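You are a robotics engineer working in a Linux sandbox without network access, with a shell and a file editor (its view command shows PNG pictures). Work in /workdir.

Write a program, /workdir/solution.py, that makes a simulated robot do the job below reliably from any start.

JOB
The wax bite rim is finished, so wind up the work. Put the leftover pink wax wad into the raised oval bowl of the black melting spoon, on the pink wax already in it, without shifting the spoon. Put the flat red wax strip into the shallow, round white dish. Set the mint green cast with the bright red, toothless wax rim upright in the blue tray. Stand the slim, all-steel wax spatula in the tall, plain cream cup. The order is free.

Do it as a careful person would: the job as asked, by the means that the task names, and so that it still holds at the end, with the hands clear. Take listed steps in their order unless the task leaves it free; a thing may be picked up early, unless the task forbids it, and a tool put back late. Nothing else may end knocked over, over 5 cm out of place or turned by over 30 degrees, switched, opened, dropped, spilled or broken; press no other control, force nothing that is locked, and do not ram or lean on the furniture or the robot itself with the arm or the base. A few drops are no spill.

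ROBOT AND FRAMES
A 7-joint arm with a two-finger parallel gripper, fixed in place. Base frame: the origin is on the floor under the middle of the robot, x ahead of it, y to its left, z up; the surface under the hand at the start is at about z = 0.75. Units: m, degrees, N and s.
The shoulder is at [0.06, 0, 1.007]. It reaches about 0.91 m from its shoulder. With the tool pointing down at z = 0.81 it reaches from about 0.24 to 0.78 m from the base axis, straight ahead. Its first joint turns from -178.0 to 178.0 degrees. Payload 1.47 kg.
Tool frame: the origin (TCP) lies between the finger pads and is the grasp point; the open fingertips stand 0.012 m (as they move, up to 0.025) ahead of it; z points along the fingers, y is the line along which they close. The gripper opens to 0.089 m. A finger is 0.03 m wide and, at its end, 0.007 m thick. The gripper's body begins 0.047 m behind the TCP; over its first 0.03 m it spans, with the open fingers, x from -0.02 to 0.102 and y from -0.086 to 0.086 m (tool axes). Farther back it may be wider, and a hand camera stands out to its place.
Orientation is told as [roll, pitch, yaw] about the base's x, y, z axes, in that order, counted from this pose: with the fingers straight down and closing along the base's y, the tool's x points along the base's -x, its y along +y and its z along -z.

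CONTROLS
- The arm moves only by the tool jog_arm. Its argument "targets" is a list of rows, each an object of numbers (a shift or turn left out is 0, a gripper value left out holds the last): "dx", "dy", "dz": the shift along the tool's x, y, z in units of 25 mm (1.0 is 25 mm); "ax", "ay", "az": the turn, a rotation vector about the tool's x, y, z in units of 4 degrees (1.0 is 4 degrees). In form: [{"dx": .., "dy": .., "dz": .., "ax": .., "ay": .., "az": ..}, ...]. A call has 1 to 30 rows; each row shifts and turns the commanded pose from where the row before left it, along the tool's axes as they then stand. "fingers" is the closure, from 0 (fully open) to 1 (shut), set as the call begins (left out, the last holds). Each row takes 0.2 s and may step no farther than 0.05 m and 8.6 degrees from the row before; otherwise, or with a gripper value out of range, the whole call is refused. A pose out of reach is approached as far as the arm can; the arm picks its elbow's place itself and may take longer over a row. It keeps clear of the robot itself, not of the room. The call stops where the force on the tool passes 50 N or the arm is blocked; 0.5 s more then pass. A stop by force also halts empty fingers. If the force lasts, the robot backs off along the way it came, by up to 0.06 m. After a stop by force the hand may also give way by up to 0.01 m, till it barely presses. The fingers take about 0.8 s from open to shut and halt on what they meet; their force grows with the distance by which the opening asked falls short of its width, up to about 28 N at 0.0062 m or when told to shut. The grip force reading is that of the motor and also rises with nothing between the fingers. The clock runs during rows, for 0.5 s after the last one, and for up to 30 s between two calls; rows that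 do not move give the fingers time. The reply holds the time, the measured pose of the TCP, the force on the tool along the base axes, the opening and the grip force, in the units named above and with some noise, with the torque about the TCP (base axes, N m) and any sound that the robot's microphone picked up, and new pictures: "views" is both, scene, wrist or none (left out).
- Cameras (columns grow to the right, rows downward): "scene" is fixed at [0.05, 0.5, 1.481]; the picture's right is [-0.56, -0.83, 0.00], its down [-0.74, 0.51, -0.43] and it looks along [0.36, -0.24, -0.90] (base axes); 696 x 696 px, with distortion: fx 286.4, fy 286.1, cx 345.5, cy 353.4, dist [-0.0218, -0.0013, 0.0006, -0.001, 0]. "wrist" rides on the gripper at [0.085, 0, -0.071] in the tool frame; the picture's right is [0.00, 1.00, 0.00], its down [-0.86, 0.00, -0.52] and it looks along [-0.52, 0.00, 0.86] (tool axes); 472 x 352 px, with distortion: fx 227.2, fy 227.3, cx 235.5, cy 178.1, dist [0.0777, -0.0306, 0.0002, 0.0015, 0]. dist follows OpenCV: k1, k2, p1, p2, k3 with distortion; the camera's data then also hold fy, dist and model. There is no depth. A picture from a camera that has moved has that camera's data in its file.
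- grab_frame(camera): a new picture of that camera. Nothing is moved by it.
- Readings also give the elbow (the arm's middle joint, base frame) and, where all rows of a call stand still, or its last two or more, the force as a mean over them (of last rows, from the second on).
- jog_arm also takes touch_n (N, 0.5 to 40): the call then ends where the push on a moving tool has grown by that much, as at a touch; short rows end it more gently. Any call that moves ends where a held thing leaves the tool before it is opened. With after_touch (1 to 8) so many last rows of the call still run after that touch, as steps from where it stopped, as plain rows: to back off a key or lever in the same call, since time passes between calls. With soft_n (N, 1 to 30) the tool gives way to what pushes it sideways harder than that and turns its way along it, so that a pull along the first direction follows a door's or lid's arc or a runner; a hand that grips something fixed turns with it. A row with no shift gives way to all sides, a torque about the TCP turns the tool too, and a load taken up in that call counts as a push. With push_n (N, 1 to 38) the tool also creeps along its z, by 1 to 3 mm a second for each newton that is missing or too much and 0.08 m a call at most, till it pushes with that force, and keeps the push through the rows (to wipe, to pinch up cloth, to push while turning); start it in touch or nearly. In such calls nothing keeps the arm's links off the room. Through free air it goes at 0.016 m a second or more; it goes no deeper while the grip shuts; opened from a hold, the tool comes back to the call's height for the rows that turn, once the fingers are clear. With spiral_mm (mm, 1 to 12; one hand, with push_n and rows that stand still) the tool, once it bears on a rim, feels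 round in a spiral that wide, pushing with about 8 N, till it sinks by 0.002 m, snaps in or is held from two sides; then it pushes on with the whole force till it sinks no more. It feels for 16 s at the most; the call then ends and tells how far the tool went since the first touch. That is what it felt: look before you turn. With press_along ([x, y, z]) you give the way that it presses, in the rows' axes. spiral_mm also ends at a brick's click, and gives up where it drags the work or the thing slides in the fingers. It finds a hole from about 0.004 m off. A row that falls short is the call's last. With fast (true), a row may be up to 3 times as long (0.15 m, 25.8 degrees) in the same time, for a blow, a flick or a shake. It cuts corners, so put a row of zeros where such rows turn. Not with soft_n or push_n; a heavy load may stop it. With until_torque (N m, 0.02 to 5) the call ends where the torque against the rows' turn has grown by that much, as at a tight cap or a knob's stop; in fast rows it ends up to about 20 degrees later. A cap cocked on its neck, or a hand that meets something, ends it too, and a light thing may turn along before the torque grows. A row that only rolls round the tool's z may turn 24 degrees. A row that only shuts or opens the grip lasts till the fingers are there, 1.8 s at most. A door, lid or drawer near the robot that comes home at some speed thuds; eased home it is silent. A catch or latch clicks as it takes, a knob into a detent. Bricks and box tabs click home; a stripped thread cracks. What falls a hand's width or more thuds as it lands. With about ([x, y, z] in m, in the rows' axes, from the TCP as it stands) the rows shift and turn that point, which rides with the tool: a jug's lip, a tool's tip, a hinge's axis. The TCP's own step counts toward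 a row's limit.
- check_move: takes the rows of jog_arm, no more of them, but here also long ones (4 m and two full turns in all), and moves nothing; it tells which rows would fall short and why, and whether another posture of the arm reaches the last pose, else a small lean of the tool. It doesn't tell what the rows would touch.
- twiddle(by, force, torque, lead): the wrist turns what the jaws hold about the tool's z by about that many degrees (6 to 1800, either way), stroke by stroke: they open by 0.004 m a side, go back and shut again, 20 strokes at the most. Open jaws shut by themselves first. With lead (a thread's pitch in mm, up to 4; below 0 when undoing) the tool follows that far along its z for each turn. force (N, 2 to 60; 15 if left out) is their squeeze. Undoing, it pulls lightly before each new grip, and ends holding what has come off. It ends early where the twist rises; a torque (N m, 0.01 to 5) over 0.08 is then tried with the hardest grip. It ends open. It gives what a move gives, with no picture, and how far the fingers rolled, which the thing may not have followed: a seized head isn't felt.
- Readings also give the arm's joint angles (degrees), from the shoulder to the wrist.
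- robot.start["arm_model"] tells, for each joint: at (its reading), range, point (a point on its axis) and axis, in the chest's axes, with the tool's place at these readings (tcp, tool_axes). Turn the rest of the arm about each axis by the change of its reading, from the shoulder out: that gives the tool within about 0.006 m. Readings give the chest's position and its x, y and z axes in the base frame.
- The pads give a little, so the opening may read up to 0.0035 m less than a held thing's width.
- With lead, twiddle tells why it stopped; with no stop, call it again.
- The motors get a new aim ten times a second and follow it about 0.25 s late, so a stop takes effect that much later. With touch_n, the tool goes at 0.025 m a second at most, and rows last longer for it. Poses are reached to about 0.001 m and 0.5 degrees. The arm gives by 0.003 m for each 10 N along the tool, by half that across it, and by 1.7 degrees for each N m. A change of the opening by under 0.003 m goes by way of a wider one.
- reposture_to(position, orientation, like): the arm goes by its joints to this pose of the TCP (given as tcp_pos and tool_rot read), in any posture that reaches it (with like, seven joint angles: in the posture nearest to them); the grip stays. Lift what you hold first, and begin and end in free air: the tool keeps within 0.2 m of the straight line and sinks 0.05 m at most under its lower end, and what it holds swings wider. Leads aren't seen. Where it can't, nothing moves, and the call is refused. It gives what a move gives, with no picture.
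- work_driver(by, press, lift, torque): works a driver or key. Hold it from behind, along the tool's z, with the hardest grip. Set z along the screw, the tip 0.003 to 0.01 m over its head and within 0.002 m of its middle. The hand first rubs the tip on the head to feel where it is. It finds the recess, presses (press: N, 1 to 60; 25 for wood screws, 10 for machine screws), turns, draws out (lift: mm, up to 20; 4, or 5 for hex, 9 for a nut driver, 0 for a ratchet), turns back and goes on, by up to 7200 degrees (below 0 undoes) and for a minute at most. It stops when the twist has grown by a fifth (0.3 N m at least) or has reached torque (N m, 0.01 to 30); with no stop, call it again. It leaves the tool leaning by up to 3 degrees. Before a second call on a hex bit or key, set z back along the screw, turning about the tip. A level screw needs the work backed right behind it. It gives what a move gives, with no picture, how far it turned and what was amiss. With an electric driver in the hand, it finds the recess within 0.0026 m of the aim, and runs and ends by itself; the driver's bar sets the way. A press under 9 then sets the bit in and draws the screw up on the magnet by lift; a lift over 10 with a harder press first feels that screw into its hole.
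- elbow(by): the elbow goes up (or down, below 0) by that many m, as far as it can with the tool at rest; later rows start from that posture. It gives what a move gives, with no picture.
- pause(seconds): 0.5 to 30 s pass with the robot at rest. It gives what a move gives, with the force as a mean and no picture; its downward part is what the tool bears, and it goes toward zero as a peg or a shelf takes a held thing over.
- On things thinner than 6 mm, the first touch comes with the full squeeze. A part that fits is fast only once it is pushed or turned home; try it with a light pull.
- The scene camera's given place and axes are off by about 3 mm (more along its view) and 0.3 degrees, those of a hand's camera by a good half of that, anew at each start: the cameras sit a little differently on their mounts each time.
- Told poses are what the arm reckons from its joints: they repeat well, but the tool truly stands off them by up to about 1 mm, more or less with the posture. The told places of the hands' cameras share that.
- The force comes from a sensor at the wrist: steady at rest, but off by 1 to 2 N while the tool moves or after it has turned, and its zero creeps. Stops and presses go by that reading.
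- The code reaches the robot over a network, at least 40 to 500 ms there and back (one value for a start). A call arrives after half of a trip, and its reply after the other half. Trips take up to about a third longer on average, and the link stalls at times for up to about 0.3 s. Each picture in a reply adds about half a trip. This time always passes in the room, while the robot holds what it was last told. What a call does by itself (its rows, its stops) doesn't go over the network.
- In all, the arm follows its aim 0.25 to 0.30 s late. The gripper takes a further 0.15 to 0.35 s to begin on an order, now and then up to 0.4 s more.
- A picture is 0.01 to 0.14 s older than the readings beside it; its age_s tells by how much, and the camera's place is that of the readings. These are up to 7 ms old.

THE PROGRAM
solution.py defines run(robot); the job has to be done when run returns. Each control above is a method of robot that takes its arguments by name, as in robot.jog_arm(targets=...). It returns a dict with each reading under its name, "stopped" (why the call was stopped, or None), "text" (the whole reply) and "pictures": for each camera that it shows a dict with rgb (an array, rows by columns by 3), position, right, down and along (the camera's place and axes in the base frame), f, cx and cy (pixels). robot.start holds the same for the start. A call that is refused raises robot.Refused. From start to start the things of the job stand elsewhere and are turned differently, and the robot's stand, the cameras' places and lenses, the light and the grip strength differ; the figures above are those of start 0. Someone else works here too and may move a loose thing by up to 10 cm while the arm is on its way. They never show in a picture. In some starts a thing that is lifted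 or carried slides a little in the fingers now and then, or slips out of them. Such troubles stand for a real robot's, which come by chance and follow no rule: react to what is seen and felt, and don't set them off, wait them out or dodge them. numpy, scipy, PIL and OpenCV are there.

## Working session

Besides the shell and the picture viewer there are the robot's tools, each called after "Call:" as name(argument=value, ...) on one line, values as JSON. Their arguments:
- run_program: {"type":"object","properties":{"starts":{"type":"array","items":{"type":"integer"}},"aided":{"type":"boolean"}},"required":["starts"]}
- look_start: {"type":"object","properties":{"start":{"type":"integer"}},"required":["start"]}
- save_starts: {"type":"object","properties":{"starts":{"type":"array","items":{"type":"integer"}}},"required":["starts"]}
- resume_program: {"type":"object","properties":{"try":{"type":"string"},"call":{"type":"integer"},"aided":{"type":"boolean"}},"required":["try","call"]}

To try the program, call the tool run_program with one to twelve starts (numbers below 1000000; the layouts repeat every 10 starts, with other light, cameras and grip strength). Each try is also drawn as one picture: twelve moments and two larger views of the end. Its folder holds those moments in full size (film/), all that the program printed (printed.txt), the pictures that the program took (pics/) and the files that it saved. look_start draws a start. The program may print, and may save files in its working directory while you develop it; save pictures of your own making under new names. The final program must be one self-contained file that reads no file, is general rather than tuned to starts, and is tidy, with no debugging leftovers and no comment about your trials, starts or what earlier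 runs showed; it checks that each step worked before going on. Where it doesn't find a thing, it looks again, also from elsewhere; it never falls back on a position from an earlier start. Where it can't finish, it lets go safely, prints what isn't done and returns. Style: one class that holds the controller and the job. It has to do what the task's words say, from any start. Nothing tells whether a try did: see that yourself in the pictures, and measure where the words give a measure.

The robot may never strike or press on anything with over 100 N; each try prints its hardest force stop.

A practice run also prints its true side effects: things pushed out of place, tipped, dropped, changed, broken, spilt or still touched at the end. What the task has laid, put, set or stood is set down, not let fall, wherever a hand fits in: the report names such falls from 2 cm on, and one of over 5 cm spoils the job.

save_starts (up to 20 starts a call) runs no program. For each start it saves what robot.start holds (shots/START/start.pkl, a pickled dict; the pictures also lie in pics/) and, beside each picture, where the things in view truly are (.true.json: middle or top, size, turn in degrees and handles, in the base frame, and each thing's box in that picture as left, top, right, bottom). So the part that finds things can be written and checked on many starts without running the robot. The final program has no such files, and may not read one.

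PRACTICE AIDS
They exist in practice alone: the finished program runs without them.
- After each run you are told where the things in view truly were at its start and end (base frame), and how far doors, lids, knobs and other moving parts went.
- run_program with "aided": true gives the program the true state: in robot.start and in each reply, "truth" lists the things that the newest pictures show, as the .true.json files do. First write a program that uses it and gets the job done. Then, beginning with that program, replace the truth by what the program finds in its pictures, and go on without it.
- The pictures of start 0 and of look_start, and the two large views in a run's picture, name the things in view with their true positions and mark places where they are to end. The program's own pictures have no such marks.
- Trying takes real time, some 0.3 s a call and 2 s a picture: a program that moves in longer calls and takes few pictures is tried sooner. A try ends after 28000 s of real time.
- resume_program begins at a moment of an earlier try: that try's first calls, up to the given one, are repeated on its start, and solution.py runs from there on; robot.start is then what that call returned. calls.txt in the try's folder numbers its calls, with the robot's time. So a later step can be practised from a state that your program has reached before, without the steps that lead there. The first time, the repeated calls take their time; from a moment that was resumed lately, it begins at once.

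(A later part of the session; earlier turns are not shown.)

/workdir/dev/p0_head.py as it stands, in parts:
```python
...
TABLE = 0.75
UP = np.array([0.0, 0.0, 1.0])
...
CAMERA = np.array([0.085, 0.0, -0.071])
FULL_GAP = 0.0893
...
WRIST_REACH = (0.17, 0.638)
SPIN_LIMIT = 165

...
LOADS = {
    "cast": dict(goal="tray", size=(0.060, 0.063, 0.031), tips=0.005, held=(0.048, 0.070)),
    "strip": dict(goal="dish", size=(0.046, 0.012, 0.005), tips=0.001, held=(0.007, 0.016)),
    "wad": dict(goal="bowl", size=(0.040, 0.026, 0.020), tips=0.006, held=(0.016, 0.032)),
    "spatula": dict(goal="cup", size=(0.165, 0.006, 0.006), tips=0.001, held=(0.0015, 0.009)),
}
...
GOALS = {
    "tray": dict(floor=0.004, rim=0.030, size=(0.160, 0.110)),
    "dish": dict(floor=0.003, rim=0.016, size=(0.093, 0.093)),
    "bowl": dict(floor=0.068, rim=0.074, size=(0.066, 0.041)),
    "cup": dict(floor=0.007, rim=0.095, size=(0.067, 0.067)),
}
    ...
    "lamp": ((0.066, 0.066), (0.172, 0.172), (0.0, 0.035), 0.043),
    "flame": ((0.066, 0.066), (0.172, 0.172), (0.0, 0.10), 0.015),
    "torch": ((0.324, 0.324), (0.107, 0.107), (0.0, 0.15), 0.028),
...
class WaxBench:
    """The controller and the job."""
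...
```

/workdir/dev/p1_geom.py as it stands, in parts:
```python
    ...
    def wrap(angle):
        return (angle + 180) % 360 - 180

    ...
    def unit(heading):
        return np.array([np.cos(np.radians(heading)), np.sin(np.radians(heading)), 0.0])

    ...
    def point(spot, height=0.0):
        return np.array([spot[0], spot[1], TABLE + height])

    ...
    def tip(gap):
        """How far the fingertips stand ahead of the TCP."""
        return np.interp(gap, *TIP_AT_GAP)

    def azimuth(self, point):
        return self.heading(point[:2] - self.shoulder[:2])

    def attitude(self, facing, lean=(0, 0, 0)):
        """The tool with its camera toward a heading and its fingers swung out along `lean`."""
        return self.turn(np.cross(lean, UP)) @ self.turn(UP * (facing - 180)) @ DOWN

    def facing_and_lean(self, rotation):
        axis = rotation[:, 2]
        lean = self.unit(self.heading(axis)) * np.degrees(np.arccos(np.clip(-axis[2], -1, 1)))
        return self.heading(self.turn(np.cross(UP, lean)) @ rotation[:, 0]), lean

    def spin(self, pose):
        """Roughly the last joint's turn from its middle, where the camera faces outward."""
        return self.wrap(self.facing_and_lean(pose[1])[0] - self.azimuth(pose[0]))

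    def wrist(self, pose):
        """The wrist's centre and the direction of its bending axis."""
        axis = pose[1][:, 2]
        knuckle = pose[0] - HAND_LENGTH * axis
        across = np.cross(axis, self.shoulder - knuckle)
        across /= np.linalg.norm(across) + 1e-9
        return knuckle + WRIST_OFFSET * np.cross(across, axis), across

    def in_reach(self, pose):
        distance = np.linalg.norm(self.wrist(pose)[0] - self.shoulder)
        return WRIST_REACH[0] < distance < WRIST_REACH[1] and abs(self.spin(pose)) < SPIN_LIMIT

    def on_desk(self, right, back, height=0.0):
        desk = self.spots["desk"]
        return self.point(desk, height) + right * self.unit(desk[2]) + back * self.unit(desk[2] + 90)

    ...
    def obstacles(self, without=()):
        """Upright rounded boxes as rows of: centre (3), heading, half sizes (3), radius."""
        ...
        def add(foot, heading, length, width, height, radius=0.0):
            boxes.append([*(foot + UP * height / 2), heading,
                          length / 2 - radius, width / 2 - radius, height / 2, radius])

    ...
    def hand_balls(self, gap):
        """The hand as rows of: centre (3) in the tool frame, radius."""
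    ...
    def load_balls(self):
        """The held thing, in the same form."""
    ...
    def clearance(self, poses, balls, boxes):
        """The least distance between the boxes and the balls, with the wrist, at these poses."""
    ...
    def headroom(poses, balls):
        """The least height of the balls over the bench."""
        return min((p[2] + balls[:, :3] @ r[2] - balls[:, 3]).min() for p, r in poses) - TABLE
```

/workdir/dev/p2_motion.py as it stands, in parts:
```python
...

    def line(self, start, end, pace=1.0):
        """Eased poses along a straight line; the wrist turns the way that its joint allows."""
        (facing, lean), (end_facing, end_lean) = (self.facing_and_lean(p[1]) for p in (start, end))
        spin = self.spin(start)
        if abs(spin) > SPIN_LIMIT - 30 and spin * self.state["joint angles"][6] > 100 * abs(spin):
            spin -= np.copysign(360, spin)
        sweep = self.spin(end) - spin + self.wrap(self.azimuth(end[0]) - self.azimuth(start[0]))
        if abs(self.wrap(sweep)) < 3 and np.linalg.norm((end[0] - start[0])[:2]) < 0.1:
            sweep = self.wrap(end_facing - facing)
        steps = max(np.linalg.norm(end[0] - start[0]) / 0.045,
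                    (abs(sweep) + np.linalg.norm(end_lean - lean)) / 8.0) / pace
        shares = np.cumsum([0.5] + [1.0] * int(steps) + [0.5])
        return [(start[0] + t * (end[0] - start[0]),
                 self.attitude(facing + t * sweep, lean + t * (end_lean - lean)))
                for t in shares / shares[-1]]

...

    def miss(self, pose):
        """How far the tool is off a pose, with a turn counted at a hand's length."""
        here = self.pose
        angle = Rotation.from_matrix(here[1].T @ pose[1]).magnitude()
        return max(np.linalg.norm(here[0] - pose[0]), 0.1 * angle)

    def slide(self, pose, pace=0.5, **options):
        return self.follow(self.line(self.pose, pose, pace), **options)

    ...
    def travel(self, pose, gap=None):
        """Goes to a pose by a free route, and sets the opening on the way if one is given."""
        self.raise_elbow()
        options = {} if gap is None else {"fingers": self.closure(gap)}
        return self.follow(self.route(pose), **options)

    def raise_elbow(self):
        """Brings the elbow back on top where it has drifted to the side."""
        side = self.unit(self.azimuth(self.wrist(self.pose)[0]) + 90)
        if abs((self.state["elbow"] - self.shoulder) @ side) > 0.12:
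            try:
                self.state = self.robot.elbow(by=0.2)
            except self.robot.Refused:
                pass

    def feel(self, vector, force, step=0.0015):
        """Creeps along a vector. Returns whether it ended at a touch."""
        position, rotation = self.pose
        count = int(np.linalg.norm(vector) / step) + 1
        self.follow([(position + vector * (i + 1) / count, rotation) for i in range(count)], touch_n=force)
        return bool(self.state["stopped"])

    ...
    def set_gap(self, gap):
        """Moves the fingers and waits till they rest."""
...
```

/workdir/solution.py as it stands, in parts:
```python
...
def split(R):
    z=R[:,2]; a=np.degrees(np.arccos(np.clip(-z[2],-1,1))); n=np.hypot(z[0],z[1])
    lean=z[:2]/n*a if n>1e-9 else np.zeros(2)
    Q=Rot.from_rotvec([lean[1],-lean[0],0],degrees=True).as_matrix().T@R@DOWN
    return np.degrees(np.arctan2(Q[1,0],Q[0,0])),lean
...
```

Call:
run_program(starts=[0], aided=true)

```text
start 0: the program ran to its end; ended at 33 s after 16 calls; force stops 0; side effects: none; picture: runs/004_start0/film.png
truly, at the start (base frame, m): pink wax wad middle [0.216, 0.509, 0.76], turned -164.0 degrees; melting spoon bowl top [0.387, 0.282, 0.815], turned -45.0 degrees; red wax strip middle [0.53, 0.187, 0.752], turned -142.0 degrees; white plastic dish middle [0.222, 0.628, 0.758], turned -131.0 degrees; mint cast with wax rim middle [0.391, 0.453, 0.766], turned 59.0 degrees; finished tray top [0.018, 0.598, 0.754], turned 141.0 degrees; steel wax spatula middle [0.517, 0.339, 0.754], turned -21.0 degrees; instrument cup middle [0.361, 0.089, 0.798], turned -114.0 degrees; white note middle [0.656, 0.392, 1.012], turned -45.0 degrees; wax melting spoon middle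 [0.351, 0.313, 0.787], turned -45.0 degrees; torch head middle [0.69, 0.23, 0.828], turned -45.0 degrees
truly, at the end (base frame, m): pink wax wad middle [0.216, 0.509, 0.76], turned -164.0 degrees; melting spoon bowl top [0.387, 0.282, 0.815], turned -45.0 degrees; white plastic dish middle [0.222, 0.628, 0.758], turned -131.0 degrees; mint cast with wax rim middle [0.391, 0.453, 0.766], turned 59.0 degrees; finished tray top [0.018, 0.598, 0.754], turned 141.0 degrees; steel wax spatula middle [0.517, 0.339, 0.754], turned -21.0 degrees; instrument cup middle [0.361, 0.089, 0.798], turned -114.0 degrees; wax melting spoon middle [0.351, 0.313, 0.787], turned -45.0 degrees; torch head middle [0.69, 0.23, 0.828], turned -45.0 degrees; alcohol torch bottle middle [0.689, 0.231, 0.807], turned -45.0 degrees; white note middle [0.656, 0.392, 1.012], turned -45.0 degrees
red wax strip', 'centre': [0.53, 0.187, 0.752], 'size': [0.046, 0.012, 0.005], 'yaw': -142.0, 'tilt': 0, 'foot_top_z': [0.75, 0.755]}, {'name': 'white plastic dish', 'centre': [0.222, 0.628, 0.758], 'size': [0.094, 0.092, 0.016], 'yaw': -131.0, 'tilt': 0, 'foot_top_z': [0.75, 0.766]}, {'name': 'mint cast with wax rim', 'centre': [0.391, 0.453, 0.766], 'size': [0.063, 0.06, 0.031], 'yaw': 59.0, 'tilt': 0, 'foot_top_z': [0.751, 0.782]}, {'name': 'finished tray', 'top': [0.018, 0.598, 0.754], 'size': [0.154, 0.104], 'yaw': 141.0}, {'name': 'steel wax spatula', 'centre': [0.517, 0.339, 0.754], 'size': [0.165, 0.007, 0.006], 'yaw': -21.0, 'tilt': 0, 'foot_top_z': [0.751, 0.757]}, {'name': 'instrument cup', 'centre': [0.361, 0.089, 0.798], 'size': [0.068, 0.066, 0.095], 'yaw': -114.0, 'tilt': 0, 'foot_top_z': [0.75, 0.845]}, {'name': 'wax melting spoon', 'centre': [0.351, 0.313, 0.787], 'size': [0.162, 0.068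, 0.074], 'yaw': -45.0, 'tilt': 0, 'foot_top_z': [0.75, 0.824]}, {'name': 'torch head', 'centre': [0.69, 0.23, 0.828], 'size': [0.032, 0.03, 0.14], 'yaw': -45.0, 'tilt': 0, 'foot_top_z': [0.758, 0.898]}, {'name': 'alcohol torch bottle', 'centre': [0.689, 0.231, 0.807], 'size': [0.051, 0.05, 0.114], 'yaw': -45.0, 'tilt': 0, 'foot_top_z': [0.75, 0.864]}, {'name': 'white note', 'centre': [0.656, 0.392, 1.012], 'size': [0.051, 0.083, 0.008], 'yaw': -45.0, 'tilt': 90, 'foot_top_z': [0.97, 1.053]}], 'pictures': {}}
go err [-0.8  0.   0.3] [ 0.3 -0.2 -0.1] [36.7, -34.1, -16.6, 140.9, -9.5, 72.1, -80.7] 5.8
go err [0.5 0.1 0.3] [-0.4  0.2 -0.2] [63.1, -26.0, -79.2, 136.8, 36.5, 87.4, -127.7] 8.5
90 [0.0519, -0.1299, 1.275]
go err [ 0.1 -0.4  0.1] [ 0.3  0.1 -0.3] [40.2, -34.7, -19.5, 140.8, -11.5, 72.3, -108.7] 11.3
go err [-0.1  0.2  0. ] [-0.2 -0.  -0.2] [37.4, 21.5, -54.4, 111.4, 40.8, 126.9, -162.0] 13.9
120 [0.1938, 0.0491, 1.268]
go err [ 0.3 -0.2 -0.1] [-0.  -0.3  0.1] [38.3, -34.1, -18.0, 140.7, -10.3, 72.2, -50.3] 17.1
go err [ 0.   0.3 -0.4] [ 0.2 -0.1  0. ] [43.7, -70.6, -68.8, 164.2, 13.1, 46.1, -91.3] 19.7
60 [-0.101, -0.2221, 1.1219]
go err [-0.1  0.1 -0.4] [ 0.2  0.1 -0.1] [29.2, -32.7, -10.3, 140.8, -6.1, 71.6, -23.9] 22.6
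go err [-0.2 -0.4  0. ] [-0.   4.4 -0.1] [33.1, -108.4, -87.9, 180.6, -70.1, 42.6, -18.0] 25.9
30 [-0.1452, -0.196, 0.9161]
go err [-0.3 -0.1  0. ] [-0.1  0.1  0. ] [50.9, -37.1, -27.7, 140.3, -16.9, 74.1, 106.4] 30.3
go err [0.5 0.5 0.4] [-0.1  0.2 -0. ] [49.4, -3.3, 5.8, 134.6, -49.7, 103.7, 142.7] 33.0
-90 [0.0789, 0.03, 1.3032]
```

```bash
cd /workdir; head -20 runs/004_start0/printed.txt | cut -c1-900
```

```text
go err [ 0.4 -0.3 -0.7] [-0.2  0.1 -0.2] [46.7, -35.5, -24.6, 140.3, -14.7, 73.5, -75.7] 2.6
[-0.0141, -0.1109, 1.2731]
time: 3.7
tcp_pos: [0.3613, 0.0886, 0.9994]
tool_rot: [-0.1, -0.1, -73.6]
contact_force: [0.0, 0.0, -0.3]
torque: [0.06, 0.03, 0.01]
finger_gap: 0.0889
gripper_force: 0.1
joint angles: [36.6, -33.5, -16.5, 140.6, -9.6, 72.2, -80.7]
elbow: [-0.027, -0.0829, 1.2791]
out of reach, approached as far as the arm can: row 1
chest position: [0.0, -0.0001, 1.007]
chest axes: [[1.0, 0.0, 0.0], [0.0, 1.0, 0.0], [0.0, 0.0, 1.0]]
None [-0.027, -0.0839, 1.279] 4.6
{'stopped': None, 'text': 'every row is in reach', 'every row is in reach': '', 'truth': [{'name': 'pink wax wad', 'centre': [0.216, 0.509, 0.76], 'size': [0.026, 0.04, 0.02], 'yaw': -164.0, 'tilt': 0, 'foot_top_z': [0.75, 0.77]}, {'name': 'melting spoon bowl', 'top': [0.387, 0.282, 0.815], 'size': [0.04, 0.024], 'yaw': -45.0}, {'name': 'red wax strip', 'centre': [0.53, 0.187, 0.752], 'size': [0.046, 0.012, 0.005], 'yaw': -142.0, 'tilt': 0, 'foot_top_z': [0.75, 0.755]}, {'name': 'white plastic dish', 'centre': [0.222, 0.628, 0.758], 'size': [0.094, 0.092, 0.016], 'yaw': -131.0, 'tilt': 0, 'foot_top_z': [0.75, 0.766]}, {'name': 'mint cast with wax rim', 'centre': [0.391, 0.453, 0.766], 'size': [0.063, 0.06, 0.031], 'yaw': 59.0, 'tilt': 0, 'foot_top_z': [0.751, 0.782]}, {'name': 'finished tray',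 'top': [0.018, 0.598, 0.754], 'size': [0.154, 0.104], 'yaw': 141.0}, {'name': 'steel wax spatul
{'stopped': None, 'text': 'would fall short: row 2 (row 2: the arm is stretched; short by 0.422 m and 0.0 degrees; no clear posture reaches the last pose from here)', 'would fall short': 'row 2 (row 2: the arm is stretched; short by 0.422 m and 0.0 degrees; no clear posture reaches the last pose from here)', 'truth': [{'name': 'pink wax wad', 'centre': [0.216, 0.509, 0.76], 'size': [0.026, 0.04, 0.02], 'yaw': -164.0, 'tilt': 0, 'foot_top_z': [0.75, 0.77]}, {'name': 'melting spoon bowl', 'top': [0.387, 0.282, 0.815], 'size': [0.04, 0.024], 'yaw': -45.0}, {'name': 'red wax strip', 'centre': [0.53, 0.187, 0.752], 'size': [0.046, 0.012, 0.005], 'yaw': -142.0, 'tilt': 0, 'foot_top_z': [0.75, 0.755]}, {'name': 'white plastic dish', 'centre': [0.222, 0.628, 0.758], 'size': [0.094, 0.092, 0.016], 'yaw': -131.0, 'tilt': 0, 'foot_top_z': [0.75, 0.766]}, {'name': 'mint cast with wax rim', 'centre':
{'stopped': None, 'text': 'every row is in reach', 'every row is in reach': '', 'truth': [{'name': 'pink wax wad', 'centre': [0.216, 0.509, 0.76], 'size': [0.026, 0.04, 0.02], 'yaw': -164.0, 'tilt': 0, 'foot_top_z': [0.75, 0.77]}, {'name': 'melting spoon bowl', 'top': [0.387, 0.282, 0.815], 'size': [0.04, 0.024], 'yaw': -45.0}, {'name': 'red wax strip', 'centre': [0.53, 0.187, 0.752], 'size': [0.046, 0.012, 0.005], 'yaw': -142.0, 'tilt': 0, 'foot_top_z': [0.75, 0.755]}, {'name': 'white plastic dish', 'centre': [0.222, 0.628, 0.758], 'size': [0.094, 0.092, 0.016], 'yaw': -131.0, 'tilt': 0, 'foot_top_z': [0.75, 0.766]}, {'name': 'mint cast with wax rim', 'centre': [0.391, 0.453, 0.766], 'size': [0.063, 0.06, 0.031], 'yaw': 59.0, 'tilt': 0, 'foot_top_z': [0.751, 0.782]}, {'name': 'finished tray',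 'top': [0.018, 0.598, 0.754], 'size': [0.154, 0.104], 'yaw': 141.0}, {'name': 'steel wax spatul
go err [-0.8  0.   0.3] [ 0.3 -0.2 -0.1] [36.7, -34.1, -16.6, 140.9, -9.5, 72.1, -80.7] 5.8
go err [0.5 0.1 0.3] [-0.4  0.2 -0.2] [63.1, -26.0, -79.2, 136.8, 36.5, 87.4, -127.7] 8.5
```

```bash
cd /workdir/dev; df -h /workdir | tail -1; python3 - <<'EOF'
s=open('p2_motion.py').read()
a=s.index('    def line('); b=s.index('    def miss(')
s=s[:a]+'''    def line(self, start, end, pace, near_sweep=0.0):
        """Eased poses along a straight line; the tool swivels the way that is nearest near_sweep."""
        (facing, lean), (end_facing, end_lean) = (self.facing_and_lean(p[1]) for p in (start, end))
        sweep = near_sweep + self.wrap(end_facing - facing - near_sweep)
        steps = max(np.linalg.norm(end[0] - start[0]) / 0.045,
                    (abs(sweep) + np.linalg.norm(end_lean - lean)) / 7.8) / pace
        shares = np.cumsum([0.5] + [1.0] * int(steps) + [0.5])
        return [(start[0] + t * (end[0] - start[0]),
                 self.attitude(facing + t * sweep, lean + t * (end_lean - lean)))
                for t in shares / shares[-1]]

    def spin_now(self):
        by_joint = -self.state["joint angles"][6]
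        return by_joint + self.wrap(self.spin(self.pose) - by_joint)

    def route(self, end):
        """Up, across and down to a pose, no higher than the things on the way call for."""
        start, pace = self.pose, 0.7 if self.load else 1.0
        sweep = self.spin(end) - self.spin_now() + self.wrap(self.azimuth(end[0]) - self.azimuth(start[0]))
        balls, boxes = self.hand_balls(self.gap if self.load else FULL_GAP), self.obstacles()
        balls = np.vstack([balls, self.load_balls() if self.load else self.hand_balls(0.02)])
        best = None
        for level, inward in product(np.arange(0.04, 0.36, 0.02), (0.0, 0.05, 0.1)):
            first, last = ((p + UP * max(0.0, TABLE + level - p[2]), r) for p, r in (start, end))
            across = self.line(first, last, pace, sweep)
            bow = inward * np.sin(np.linspace(0, np.pi, len(across) + 1)[1:])
            across = [(p - b * self.unit(self.azimuth(p)), r) for (p, r), b in zip(across, bow)]
            stretch = max(np.linalg.norm(self.wrist(p)[0] - self.shoulder) for p in across)
            room = min(self.clearance(across, balls, boxes), self.headroom(across, balls),
                       WRIST_REACH[1] + 0.02 - stretch)
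            if best is None or room > best[0] + 0.001:
                best = room, first, across, last
            if room >= 0.015:
                break
        _, first, across, last = best
        rise = self.line(start, first, pace) if first[0][2] > start[0][2] else []
        sink = self.line(last, end, pace) if last[0][2] > end[0][2] else []
        return rise + across + sink

    def follow(self, poses, **options):
        """Runs through the poses. Returns whether the last one was reached without a stop."""
        rows = []
        for row in self.rows([self.pose] + poses):
            parts = int(max(np.linalg.norm([row[k + a] for a in "xyz"]) for k in "da") / 1.99) + 1
            rows += [{key: value / parts for key, value in row.items()}] * parts
        for first in range(0, len(rows), 30):
            self.state = self.robot.jog_arm(targets=rows[first:first + 30], **options)
            if self.state["stopped"]:
                return False
        return self.miss(poses[-1]) < 0.012

'''+s[b:]
s=s.replace('''    def raise_elbow(self):''','''    def can_travel(self, pose):
        path = self.route(pose)
        path = path[::-(len(path) // 29 + 1)][::-1]
        return "would fall short" not in self.robot.check_move(targets=self.rows([self.pose] + path))

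    def raise_elbow(self):''')
open('p2_motion.py','w').write(s)
EOF
cat > p4_plan.py <<'EOF'
    # ------------------------------------------------------------------ planning

    @staticmethod
    def crowding(room):
        """The cost of having so little room."""
        return 100 * max(0.0, 0.02 - room) + 2000 * max(0.0, 0.003 - room)

    def viewpoint(self, target, distance, spin, steady=False):
        """A free pose from which the hand camera looks down on the target, near the given spin."""
        balls, boxes = self.hand_balls(self.gap if self.load else FULL_GAP), self.obstacles()
        if self.load:
            balls = np.vstack([balls, self.load_balls()])
        sight = self.turn([0, -16 if self.load else -22, 0])[:, 2]
        outward = self.azimuth(target)
        options = []
        for turn, lean, rise in product(np.clip(spin + np.arange(-180, 181, 30), -150, 150),
                                        (0, 10, 20, 30, 40), (0.0, 0.04, 0.08)):
            for toward in {outward, outward + turn * (lean > 0)}:
                rotation = self.attitude(outward + turn, lean * self.unit(toward))
                pose = target - rotation @ (CAMERA + (distance + rise) * sight), rotation
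                slant = np.degrees(np.arccos(-(rotation @ sight)[2]))
                cost = abs(turn - spin) / 90 + (lean if steady else slant) / 20 + 15 * rise
                options.append((cost + 50 * (not self.in_reach(pose)), pose))
        best = None
        for cost, pose in sorted(options, key=lambda option: option[0]):
            if best and cost > best[0]:
                break
            cost += self.crowding(self.clearance([pose], balls, boxes) - 0.005)
            if best is None or cost < best[0]:
                best = cost, pose
        return best[1]

    def grasps(self, name):
        """Ways to grasp a thing, the best first: (cost, pose, opening, its pose in the tool)."""
        spec, spot = LOADS[name], self.spots[name]
        _, width, height = spec["size"]
        # Each hold: the camera's side and the grip's shift, both from the thing's heading; a cost.
        holds = {"cast": [(90, 0, 0), (270, 0, 0), (0, -0.007, 0.7), (180, -0.007, 0.7)],
                 "strip": [(side, shift, 60 * abs(shift)) for side in (0, 180) for shift in (0, -0.012, 0.012)],
                 "wad": [(0, 0, 0), (180, 0, 0)],
                 "spatula": [(0, 0.036, 0), (180, -0.036, 0)]}[name]
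        leans = [(0, 0), (0, 5), (0, -5)] + [(s * a, 0) for a in (5, 10, 15, 22, 30) for s in (1, -1)]
        boxes, options = self.obstacles(without=[name]), []
        for (side, shift, cost), (pitch, roll), play in product(holds, leans, (0.026, 0.014)):
            facing, gap = spot[2] + side, min(width + play, FULL_GAP)
            rotation = self.attitude(facing, pitch * self.unit(facing) + roll * self.unit(facing + 90))
            tips = spec["tips"] + 0.015 * abs(rotation[2, 0]) + (width / 2 + 0.007) * abs(rotation[2, 1])
            position = self.point(spot, tips) + shift * self.unit(spot[2]) - self.tip(width) * rotation[:, 2]
            poses = [(position + UP * rise, rotation) for rise in (0.0, 0.025, HOVER, 0.08)]
            if not (self.in_reach(poses[0]) and self.in_reach(poses[2])):
                continue
            room = self.clearance(poses, self.hand_balls(gap), boxes)
            if room > -0.003:
                cost += (self.crowding(room) + abs(pitch) / 7 + abs(roll) / 2.5 + 80 * (0.026 - play)
                         + abs(self.spin(poses[0])) / 300)
                centre = rotation.T @ (self.point(spot, height / 2) - position) * (1, 0, 1)
                options.append((cost, poses[0], gap, (centre, rotation.T @ self.turn(UP * facing))))
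        return sorted(options, key=lambda option: option[0])

    def set_downs(self):
        """Ways to set the held thing down, the best first: (cost, pose over the goal, last pose)."""
        name, (centre, axes) = self.load, self.load_pose
        goal = LOADS[name]["goal"]
        spec, spot = GOALS[goal], self.spots[goal]
        outward = self.azimuth(spot)
        # Each way: the thing's heading, its lean, its middle's shift from the goal's middle; a cost.
        if name == "spatula":
            ways = [(outward + a, 72 * self.unit(outward + a), 0.015 * self.unit(outward + a), 0)
                    for a in (-105, -90, -75, -60, -45, 45, 60, 75, 90, 105)]
        elif name == "wad":
            ways = [(spot[2] + side + a, np.zeros(3), 0, abs(a) / 10)
                    for side in (0, 180) for a in (0, -12, 12, -24, 24)]
        elif name == "strip":
            ways = [(outward + a, lean * self.unit(outward), -back * self.unit(outward), lean / 5 + 50 * back)
                    for a in range(-150, 151, 30) for lean in range(0, 41, 5) for back in (0, 0.008)]
        else:
            ways = [(spot[2] + a, lean * self.unit(outward), shift * self.unit(spot[2]), lean / 2 + 40 * abs(shift))
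                    for a in range(0, 360, 15) for lean in (0, 6, 12) for shift in (0, -0.02, 0.02)]
        load, hand = self.load_balls(), self.hand_balls(min(self.gap + RELEASE, FULL_GAP))
        boxes, options = self.obstacles(without=[] if goal == "tray" else [goal]), []
        for heading, lean, shift, cost in ways:
            rotation = self.turn(np.cross(lean, UP)) @ self.turn(UP * heading) @ axes.T
            position = self.point(spot) + shift - rotation @ centre
            position[2] += spec["floor"] - self.headroom([(position, rotation)], load)
            last = position, rotation
            over = position + UP * (spec["rim"] - spec["floor"] + 0.02), rotation
            if name == "spatula":
                over = over[0] + 0.012 * self.unit(heading), rotation
                cost += 10 * abs(np.linalg.norm(self.wrist(last)[0] - self.shoulder) - 0.42)
            if self.in_reach(last) and self.in_reach(over):
                room = self.clearance([over, last], hand, boxes)
                cost += self.crowding(room) + abs(self.spin(last) - self.spin_now()) / 200
                if room > -0.003:
                    options.append((cost, over, last))
        return sorted(options, key=lambda option: option[0])

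EOF
sed -i 's/^SPIN_LIMIT = 165/SPIN_LIMIT = 165\nHOVER = 0.055      # height over the grasp for the last look\nRELEASE = 0.014    # by how much the fingers open to let go/' p0_head.py
cat > aided_job.py <<'EOF'
    def snap(self, tag, views='wrist'):
        self.state = self.robot.jog_arm(targets=[{}], views=views)
        SHOTS.append((tag, self.state))
        for t in self.state['truth']:
            if t['name'] in NAMES:
                n, off = NAMES[t['name']]
                c = t.get('centre', t.get('top'))
                new = np.array([c[0], c[1], t['yaw'] + off])
                if n == self.load:
                    p, r = self.pose
                    print('   inhand', tag, np.round(1000 * (r.T @ (np.array(c) - p) - self.load_pose[0]), 1), t.get('tilt'), self.gap)
                elif n in self.spots and np.hypot(*(new - self.spots[n])[:2]) > 0.002:
                    print('   MOVED', tag, n, np.round(new - self.spots[n], 3), c, t.get('tilt'), t.get('foot_top_z'))
                self.spots[n] = new

    def run(self):
        self.snap('start', 'both')
        b = self.spots['bowl']
        self.spots['desk'] = np.array([*(b[:2] + (-0.0476 - 0.024) * self.unit(b[2])[:2] + (0.073 - 0.002) * self.unit(b[2] + 90)[:2]), b[2]])
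        mid = self.azimuth(self.on_desk(0.015, 0.14))
        for a in (-25, -5, 15, 35, 55):
            r = self.attitude(mid + a, 25 * self.unit(mid + a))
            self.travel((self.shoulder * (1, 1, 0) + 0.47 * self.unit(mid + a) + UP * 1.17 - r @ CAMERA, r))
            self.snap('survey')
        for name, spec in LOADS.items():
          for attempt in range(4):
            goal = spec['goal']
            self.travel(self.viewpoint(self.point(self.spots[name]), 0.26, 0), FULL_GAP)
            self.snap('look ' + name)
            cost, pose, gap, held = self.grasps(name)[0]
            print(name, 'cost %.1f spin %.0f' % (cost, self.spin(pose)), 'lean', np.round(self.facing_and_lean(pose[1])[1]), gap)
            old = self.spots[name]
            self.travel((pose[0] + UP * HOVER, pose[1]), FULL_GAP)
            self.snap('hover ' + name)
            if np.hypot(*(old - self.spots[name])[:2]) > 0.003: continue
            self.set_gap(gap)
            self.slide((pose[0] + UP * 0.008, pose[1]), 0.1, touch_n=4)
            if spec['tips'] < 0.002:
                t = self.feel(pose[0] - self.pose[0] - UP * 0.005, 2)
                print('  touch', t, np.round(1000 * (self.pose[0] - pose[0]), 1))
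                self.shift(UP * 0.0008)
            else:
                self.slide(pose)
            self.set_gap(0)
            print('  closed', self.gap, self.state['contact_force'], self.state['gripper_force'], np.round(1000 * (self.pose[0] - pose[0]), 1))
            self.load, self.load_pose = name, held
            ok = self.shift(UP * 0.03)
            self.snap('lifted ' + name)
            if ok:
                cost, over, last = self.set_downs()[0]
                ok = self.travel(self.viewpoint(self.point(self.spots[goal], GOALS[goal]['rim']), 0.17, self.spin(last), True))
                self.snap('goal ' + goal)
            if ok:
                cost, over, last = next(o for o in self.set_downs() if self.can_travel(o[1]))
                print('  down cost %.1f spin %.0f' % (cost, self.spin(last)), 'lean', np.round(self.facing_and_lean(last[1])[1]))
                ok = self.travel(over) and self.slide(over)
                self.snap('over ' + goal, 'both' if goal == 'cup' else 'wrist')
            if not ok:
                print('  FAILED', self.state['text'], LAST[-3:])
                self.load = None
                continue
            if name == 'wad':
                self.slide((last[0] + UP * 0.002, last[1]), 0.1)
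            else:
                self.slide((last[0] + UP * 0.008, last[1]), 0.1, touch_n=2.5)
                self.feel(-UP * 0.016, 2)
            print('  down', np.round(1000 * (self.pose[0] - last[0]), 1), self.state['joint angles'])
            self.shift(UP * 0.001)
            self.snap('down ' + goal)
            self.set_gap(self.gap + RELEASE)
            self.load = None
            self.placed.add(name)
            if name == 'spatula': self.shift(-0.06 * self.pose[1][:, 2], 0.3)
            self.shift(UP * 0.05, 0.3)
            self.travel(self.viewpoint(self.point(self.spots[goal], GOALS[goal]['rim']), 0.24, self.spin_now()), FULL_GAP)
            self.snap('check ' + goal)
            print('  off goal', np.round(1000 * (self.spots[name] - self.spots[goal])[:2]))
            break


import pickle
SHOTS, LAST = [], []
NAMES = {'pink wax wad': ('wad', 90), 'red wax strip': ('strip', 0), 'melting spoon bowl': ('bowl', 0), 'instrument cup': ('cup', 0),
         'steel wax spatula': ('spatula', 0), 'mint cast with wax rim': ('cast', -90), 'white plastic dish': ('dish', 0), 'finished tray': ('tray', 0)}
class Spy:
    def __init__(s, r): s.r = r
    def __getattr__(s, k): return getattr(s.r, k)
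    def jog_arm(s, **k):
        o = s.r.jog_arm(**k)
        extra = [l for l in o['text'].split('\n') if l.split(':')[0] not in ('time','tcp_pos','tool_rot','contact_force','torque','finger_gap','gripper_force','joint angles','elbow','chest position','chest axes','pictures') and 'joints allow' not in l and 'as much as was asked' not in l and 'mean' not in l]
        if extra: print('   !!', o['time'], str(extra)[:300])
        return o
def run(robot):
    try:
        WaxBench(Spy(robot)).run()
    finally:
        pickle.dump(SHOTS, open('shots.pkl', 'wb'))
        print(' ' * 3000)
EOF
cat p0_head.py p1_geom.py p2_motion.py p4_plan.py aided_job.py > ../solution.py
```

```text
/dev/vda        252G  1.5G   80G   2% /
```

Call:
run_program(starts=[1], aided=true)

```text
start 1: the program crashed; ended at 168 s after 109 calls; force stops 0; side effects: none; picture: runs/005_start1/film.png
truly, at the start (base frame, m): pink wax wad middle [0.209, 0.356, 0.76], turned 165.0 degrees; melting spoon bowl top [0.422, 0.388, 0.815], turned -45.0 degrees; red wax strip middle [0.331, 0.276, 0.752], turned 138.0 degrees; white plastic dish middle [0.178, 0.768, 0.758], turned -5.0 degrees; mint cast with wax rim middle [0.42, 0.618, 0.766], turned 147.0 degrees; finished tray top [0.028, 0.646, 0.754], turned -104.0 degrees; steel wax spatula middle [0.611, 0.482, 0.754], turned -137.0 degrees; instrument cup middle [0.502, 0.296, 0.798], turned 78.0 degrees; wax melting spoon middle [0.387, 0.419, 0.787], turned -45.0 degrees; white note middle [0.691, 0.498, 1.012], turned -45.0 degrees; cream note middle [0.539, 0.642, 1.012], turned -45.0 degrees; torch head middle [0.725, 0.336, 0.828], turned -45.0 degrees; beige note middle [0.488, 0.704, 1.012], turned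 -45.0 degrees; alcohol torch bottle middle [0.725, 0.337, 0.807], turned -45.0 degrees; wick holder middle [0.59, 0.563, 0.777], turned -45.0 degrees; oilcloth mat middle [0.533, 0.576, 0.75], turned -45.0 degrees
truly, at the end (base frame, m): pink wax wad middle [0.423, 0.388, 0.828], turned -131.0 degrees; melting spoon bowl top [0.422, 0.388, 0.815], turned -45.0 degrees; red wax strip middle [0.179, 0.768, 0.756], turned -160.0 degrees; white plastic dish middle [0.178, 0.767, 0.758], turned -5.0 degrees; mint cast with wax rim middle [0.027, 0.647, 0.769], turned -179.0 degrees; finished tray top [0.028, 0.646, 0.754], turned -104.0 degrees; steel wax spatula middle [0.611, 0.482, 0.754], turned -137.0 degrees; instrument cup middle [0.502, 0.296, 0.798], turned 78.0 degrees; wick holder middle [0.59, 0.563, 0.777], turned -45.0 degrees; white note middle [0.691, 0.498, 1.012], turned -45.0 degrees; steel spirit lamp middle [0.59, 0.563, 0.767], turned -45.0 degrees; torch head middle [0.725, 0.336, 0.828], turned -45.0 degrees; oilcloth mat middle [0.533, 0.576, 0.75], turned -45.0 degrees; alcohol torch bottle middle [0.725, 0.337, 0.807], turned -45.0 degrees; teal lighter middle [0.712, 0.507, 0.757], turned 76.0 degrees; wax melting spoon middle [0.387, 0.419, 0.787], turned -45.0 degrees
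truly, parts that move: tooth case lid turns from 0 (shut) to 150 (open) degrees: -0 at the start, -0 to -0 on the way, -0 at the end; tooth case lid turns from 0 (shut) to 150 (open) degrees: -0 at the start, -0 to -0 on the way, -0 at the end; tooth case lid turns from 0 (shut) to 150 (open) degrees: -0 at the start, -0 to -0 on the way, -0 at the end; tooth case lid turns from 0 (shut) to 150 (open) degrees: -0 at the start, -0 to -0 on the way, -0 at the end; tooth case lid turns from 0 (shut) to 150 (open) degrees: -0 at the start, -0 to -0 on the way, -0 at the end; tooth case lid turns from 0 (shut) to 150 (open) degrees: -0 at the start, -0 to -0 on the way, -0 at the end
                                                                                                                                                                                                                                                                                                                                                                                                                                                                                                                                                                                                                                                                                                                                                                                                                                                                                                                                                                                                                                                                                                                                                                                                                                                                                                                                                                                                                                                                                                                                                                                                                                                                                                                                                                               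                                                                                                                                                                                                                                                                      
Traceback (most recent call last):
  File "solution.py", line 533, in run
    WaxBench(Spy(robot)).run()
    ~~~~~~~~~~~~~~~~~~~~~~~~^^
  File "solution.py", line 468, in run
    cost, pose, gap, held = self.grasps(name)[0]
                            ~~~~~~~~~~~~~~~~~^^^
IndexError: list index out of range
```

```bash
cd /workdir; cat runs/005*/printed.txt | cut -c1-300
```

```text
cast cost 2.3 spin 87 lean [3. 4. 0.] 0.089
  closed 0.0605 [-0.1, 0.1, 0.1] 26.8 [-0.  -0.1 -0.5]
   inhand lifted cast [ 0.2  0.3 -0.9] 0 0.0605
   inhand goal tray [-0.1  0.8 -1.2] 5 0.0605
  down cost 0.3 spin 88 lean [-0.  5.  0.]
   inhand over tray [-0.2  0.8 -1.4] 0 0.0605
  down [-0.7  0.2 -1. ] [65.0, 50.3, 37.3, 86.0, -36.9, 50.8, -67.4]
   inhand down tray [ 0.1  0.9 -1.8] 1 0.0605
  off goal [-1.  1.]
strip cost 0.3 spin -88 lean [0. 0. 0.] 0.038
  touch True [-0.2 -0.3 -1.6]
  closed 0.0123 [0.1, 0.0, -0.3] 27.8 [-0.2 -0.5 -0.6]
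   inhand lifted strip [-0.6 -0.2 -0.9] 0 0.0123
   !! 85.4 ['stopped in row 17: the held thing left the tool; the commanded pose is now the measured one']
   inhand goal dish [  8.5 140.4  58.8] 0 0.0
  FAILED time: 86.2
tcp_pos: [0.1525, 0.7062, 0.8528]
tool_rot: [-8.3, 3.8, -163.1]
contact_force: [0.3, 0.1, -0.1]
mean force: [0.28, 0.13, -0.19]
torque: [-0.01, 0.03, 0.01]
finger_gap: 0.0
gripper_force: 22.5
joint angles: [-77.1, -54.4, 144.7, 64.9, 32.6, 60.5, 50.6]
elbow: [0.0309, 0.2629, 1.1431]
joints allow a turn about the tool's z of: [130.0, -240.0]
chest position: [-0.0002, 0.0, 1.007]
chest axes: [[1.0, 0.0, 0.0], [0.0, 1.0, 0.0], [0.0, 0.0, 1.0]] []
strip cost 0.3 spin -76 lean [0. 0. 0.] 0.038
  touch True [-0.4  0.3 -1.5]
  closed 0.0123 [-0.1, -0.1, 0.0] 28.1 [-0.3  0.4 -0.5]
   inhand lifted strip [ 0.4  0.  -0.5] 0 0.0123
   inhand goal dish [ 0.3  0.5 -0.6] 11 0.0123
  down cost 3.0 spin -60 lean [ 2. 15.  0.]
   inhand over dish [0.5 0.3 0. ] 15 0.0123
  down [0.1 0.4 1.6] [-84.6, -71.2, 146.1, 46.4, 37.8, 54.8, 47.3]
   inhand down dish [ 0.5  0.7 -0.4] 15 0.0123
  off goal [1. 1.]
wad cost 0.0 spin 8 lean [0. 0. 0.] 0.052
  closed 0.0249 [-0.1, 0.0, 0.3] 28.4 [0.5 0.6 0.4]
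   inhand lifted wad [-1.5 -0.9  0.8] 1 0.0249
   inhand goal bowl [-0.5 -0.3 -0.3] 1 0.0249
  down cost 0.0 spin 88 lean [0. 0. 0.]
   inhand over bowl [-1.1 -0.7  0.3] 0 0.0249
  down [-1.2  0.1  1.5] [21.9, 21.5, 27.3, 112.0, -12.5, 49.4, -79.4]
   inhand down bowl [-0.9 -0.7  0.8] 1 0.0249
   MOVED check bowl wad [0.002 0.001 1.   ] [0.423, 0.388, 0.828] 3 [0.817, 0.839]
  off goal [1. 0.]
                                                                                                                                                                                                                                                                                                            
Traceback (most recent call last):
  File "solution.py", line 533, in run
    WaxBench(Spy(robot)).run()
    ~~~~~~~~~~~~~~~~~~~~~~~~^^
  File "solution.py", line 468, in run
    cost, pose, gap, held = self.grasps(name)[0]
                            ~~~~~~~~~~~~~~~~~^^^
IndexError: list index out of range
```

```bash
cd /workdir/dev; cat > ed.py <<'EOF'
def rep(f,*pairs):
    s=open(f).read()
    for a,b in zip(pairs[::2],pairs[1::2]):
        assert s.count(a)==1,(f,s.count(a),a)
        s=s.replace(a,b)
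    open(f,'w').write(s)
def cut(f,a,b,new):
    s=open(f).read(); i=s.index(a); j=s.index(b,i) if b else len(s)
    open(f,'w').write(s[:i]+new+s[j:])
EOF
python3 - <<'EOF'
from ed import *
rep('p0_head.py','SPIN_LIMIT = 165\n','MIDDLE_SPIN = 15   # the tool swivels half a turn to either side of this\n','(0.0, 0.10), 0.015','(0.0, 0.08), 0.012')
rep('p1_geom.py',' and abs(self.spin(pose)) < SPIN_LIMIT','',
'''        """Roughly the last joint's turn from its middle, where the camera faces outward."""
        return self.wrap(self.facing_and_lean(pose[1])[0] - self.azimuth(pose[0]))''',
'''        """The tool's swivel from where its camera stands on the side away from the robot."""
        swivel = self.facing_and_lean(pose[1])[0] - self.azimuth(pose[0])
        return MIDDLE_SPIN + self.wrap(swivel - MIDDLE_SPIN)''')
rep('p2_motion.py','        self.raise_elbow()\n','')
cut('p2_motion.py','    def raise_elbow','    def feel','''    def lookout(self, azimuth, radius=0.47, height=0.42):
        """A high pose, clear of everything, from which the hand camera overlooks the bench."""
        rotation = self.attitude(azimuth, 25 * self.unit(azimuth))
        return self.point(self.shoulder, height) + radius * self.unit(azimuth) - rotation @ CAMERA, rotation

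    def right_elbow(self, azimuth):
        """Where the elbow has drifted to the side, brings it back on top, high over the bench."""
        if abs(self.state["joint angles"][2]) < 55:
            return
        if self.travel(self.lookout(azimuth, 0.52, 0.45)):
            try:
                self.state = self.robot.reposture_to(
                    position=self.state["tcp_pos"], orientation=self.state["tool_rot"],
                    like=[float(azimuth), -20, 0, 125, 0, 45, 0])
            except self.robot.Refused:
                self.state = self.robot.elbow(by=0.2)

''')
rep('p4_plan.py','[(0, 0.036, 0), (180, -0.036, 0)]}','[(0, 0.036, 0), (180, -0.036, 0), (180, 0.036, 2.5), (0, -0.036, 2.5)]}',
'abs(self.spin(poses[0])) / 300','(self.spin(poses[0]) / 200) ** 2',
'''            ways = [(outward + a, 72 * self.unit(outward + a), 0.015 * self.unit(outward + a), 0)
''','''            flip = 180 * (centre @ axes[:, 0] > 0)
            ways = [(outward + a + flip, 72 * self.unit(outward + a), 0.015 * self.unit(outward + a), 0)
''','0.012 * self.unit(heading), rotation','0.8 * shift, rotation')
rep('aided_job.py',"""            goal = spec['goal']
""","""            goal = spec['goal']
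            j = self.state['joint angles']; self.right_elbow(self.azimuth(self.spots[name])); print(' joints', j, self.state['joint angles'], self.state['time'])
""","self.grasps(name)[0]","next(o for o in self.grasps(name) if self.can_travel(o[1]) or print('  no', self.spin(o[1])))",
"        print(' ' * 3000)\n","","print('  FAILED', self.state['text'], LAST[-3:])","print('  FAILED', self.state['joint angles'])")
s=open('aided_job.py').read()
s+='''LOG = open('log.txt', 'w')
import builtins
def print(*a): builtins.print(*a, file=LOG, flush=True)
'''
open('aided_job.py','w').write(s)
EOF
cat p0_head.py p1_geom.py p2_motion.py p4_plan.py aided_job.py > ../solution.py
```

```text
(no output)
```

Call:
run_program(starts=[11,0], aided=true)

```text
start 11: the program ran to its end; ended at 201 s after 125 calls; force stops 0; side effects: none; picture: runs/006_start11/film.png
truly, at the start (base frame, m): pink wax wad middle [0.209, 0.356, 0.76], turned 165.0 degrees; melting spoon bowl top [0.422, 0.388, 0.815], turned -45.0 degrees; red wax strip middle [0.331, 0.276, 0.752], turned 138.0 degrees; white plastic dish middle [0.178, 0.768, 0.758], turned -5.0 degrees; mint cast with wax rim middle [0.42, 0.618, 0.766], turned 147.0 degrees; finished tray top [0.028, 0.646, 0.754], turned -104.0 degrees; steel wax spatula middle [0.611, 0.482, 0.754], turned -137.0 degrees; instrument cup middle [0.502, 0.296, 0.798], turned 78.0 degrees
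truly, at the end (base frame, m): pink wax wad middle [0.423, 0.388, 0.828], turned -132.0 degrees; melting spoon bowl top [0.422, 0.388, 0.815], turned -45.0 degrees; red wax strip middle [0.178, 0.767, 0.756], turned -160.0 degrees; white plastic dish middle [0.178, 0.766, 0.758], turned -6.0 degrees; mint cast with wax rim middle [0.027, 0.647, 0.769], turned 75.0 degrees; finished tray top [0.028, 0.646, 0.754], turned -104.0 degrees; steel wax spatula middle [0.497, 0.315, 0.831], turned 107.0 degrees; instrument cup middle [0.502, 0.296, 0.798], turned 78.0 degrees; torch head middle [0.725, 0.336, 0.828], turned -45.0 degrees; alcohol torch bottle middle [0.725, 0.337, 0.807], turned -45.0 degrees; white note middle [0.691, 0.498, 1.012], turned -45.0 degrees; wax melting spoon middle [0.387, 0.419, 0.787], turned -45.0 degrees; wick holder middle [0.59, 0.563, 0.777], turned -45.0 degrees; tooth case lid middle [0.806, 0.433, 0.811], turned to -0.0 degrees (shut 0.0, open 150.0); tooth case lid middle [0.794, 0.453, 0.811], turned to -0.0 degrees (shut 0.0, open 150.0); tooth case middle [0.806, 0.432, 0.803], turned -130.0 degrees
truly, parts that move: tooth case lid turns from 0 (shut) to 150 (open) degrees: -0 at the start, -0 to -0 on the way, -0 at the end; tooth case lid turns from 0 (shut) to 150 (open) degrees: -0 at the start, -0 to -0 on the way, -0 at the end; tooth case lid turns from 0 (shut) to 150 (open) degrees: -0 at the start, -0 to -0 on the way, -0 at the end; tooth case lid turns from 0 (shut) to 150 (open) degrees: -0 at the start, -0 to -0 on the way, -0 at the end; tooth case lid turns from 0 (shut) to 150 (open) degrees: -0 at the start, -0 to -0 on the way, -0 at the end; tooth case lid turns from 0 (shut) to 150 (open) degrees: -0 at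 the start, -0 to -0 on the way, -0 at the end; lighter button slides from 0 (shut) to 4 (open) mm: -0 at the start, -0 to -0 on the way, -0 at the end; tooth case lid turns from 0 (shut) to 150 (open) degrees: -0 at the start, -0 to -0 on the way, -0 at the end

start 0: the program ran to its end; ended at 189 s after 125 calls; force stops 0; side effects: none; picture: runs/006_start0/film.png
truly, at the start (base frame, m): pink wax wad middle [0.216, 0.509, 0.76], turned -164.0 degrees; melting spoon bowl top [0.387, 0.282, 0.815], turned -45.0 degrees; red wax strip middle [0.53, 0.187, 0.752], turned -142.0 degrees; white plastic dish middle [0.222, 0.628, 0.758], turned -131.0 degrees; mint cast with wax rim middle [0.391, 0.453, 0.766], turned 59.0 degrees; finished tray top [0.018, 0.598, 0.754], turned 141.0 degrees; steel wax spatula middle [0.517, 0.339, 0.754], turned -21.0 degrees; instrument cup middle [0.361, 0.089, 0.798], turned -114.0 degrees; white note middle [0.656, 0.392, 1.012], turned -45.0 degrees; wax melting spoon middle [0.351, 0.313, 0.787], turned -45.0 degrees; torch head middle [0.69, 0.23, 0.828], turned -45.0 degrees
truly, at the end (base frame, m): pink wax wad middle [0.12, 0.486, 0.76], turned -156.0 degrees; melting spoon bowl top [0.387, 0.282, 0.815], turned -45.0 degrees; red wax strip middle [0.222, 0.629, 0.756], turned -75.0 degrees; white plastic dish middle [0.222, 0.628, 0.758], turned -131.0 degrees; mint cast with wax rim middle [0.018, 0.597, 0.769], turned 66.0 degrees; finished tray top [0.018, 0.598, 0.754], turned 141.0 degrees; steel wax spatula middle [0.363, 0.068, 0.831], turned -86.0 degrees; instrument cup middle [0.361, 0.089, 0.798], turned -114.0 degrees; wax melting spoon middle [0.351, 0.313, 0.787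], turned -45.0 degrees; torch head middle [0.69, 0.23, 0.828], turned -45.0 degrees; alcohol torch bottle middle [0.689, 0.231, 0.807], turned -45.0 degrees; white note middle [0.656, 0.392, 1.012], turned -45.0 degrees; wick holder middle [0.554, 0.457, 0.777], turned -45.0 degrees; oilcloth mat middle [0.498, 0.47, 0.75], turned -45.0 degrees; cream note middle [0.504, 0.536, 1.012], turned -45.0 degrees; steel spirit lamp middle [0.554, 0.457, 0.767], turned -45.0 degrees
truly, parts that move: tooth case lid turns from 0 (shut) to 150 (open) degrees: -0 at the start, -0 to -0 on the way, -0 at the end; tooth case lid turns from 0 (shut) to 150 (open) degrees: -0 at the start, -0 to -0 on the way, -0 at the end; tooth case lid turns from 0 (shut) to 150 (open) degrees: -0 at the start, -0 to -0 on the way, -0 at the end; tooth case lid turns from 0 (shut) to 150 (open) degrees: -0 at the start, -0 to -0 on the way, -0 at the end; tooth case lid turns from 0 (shut) to 150 (open) degrees: -0 at the start, -0 to -0 on the way, -0 at the end; tooth case lid turns from 0 (shut) to 150 (open) degrees: -0 at the start, -0 to -0 on the way, -0 at the end; tooth case lid turns from 0 (shut) to 150 (open) degrees: -0 at the start, -0 to -0 on the way, -0 at the end
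```

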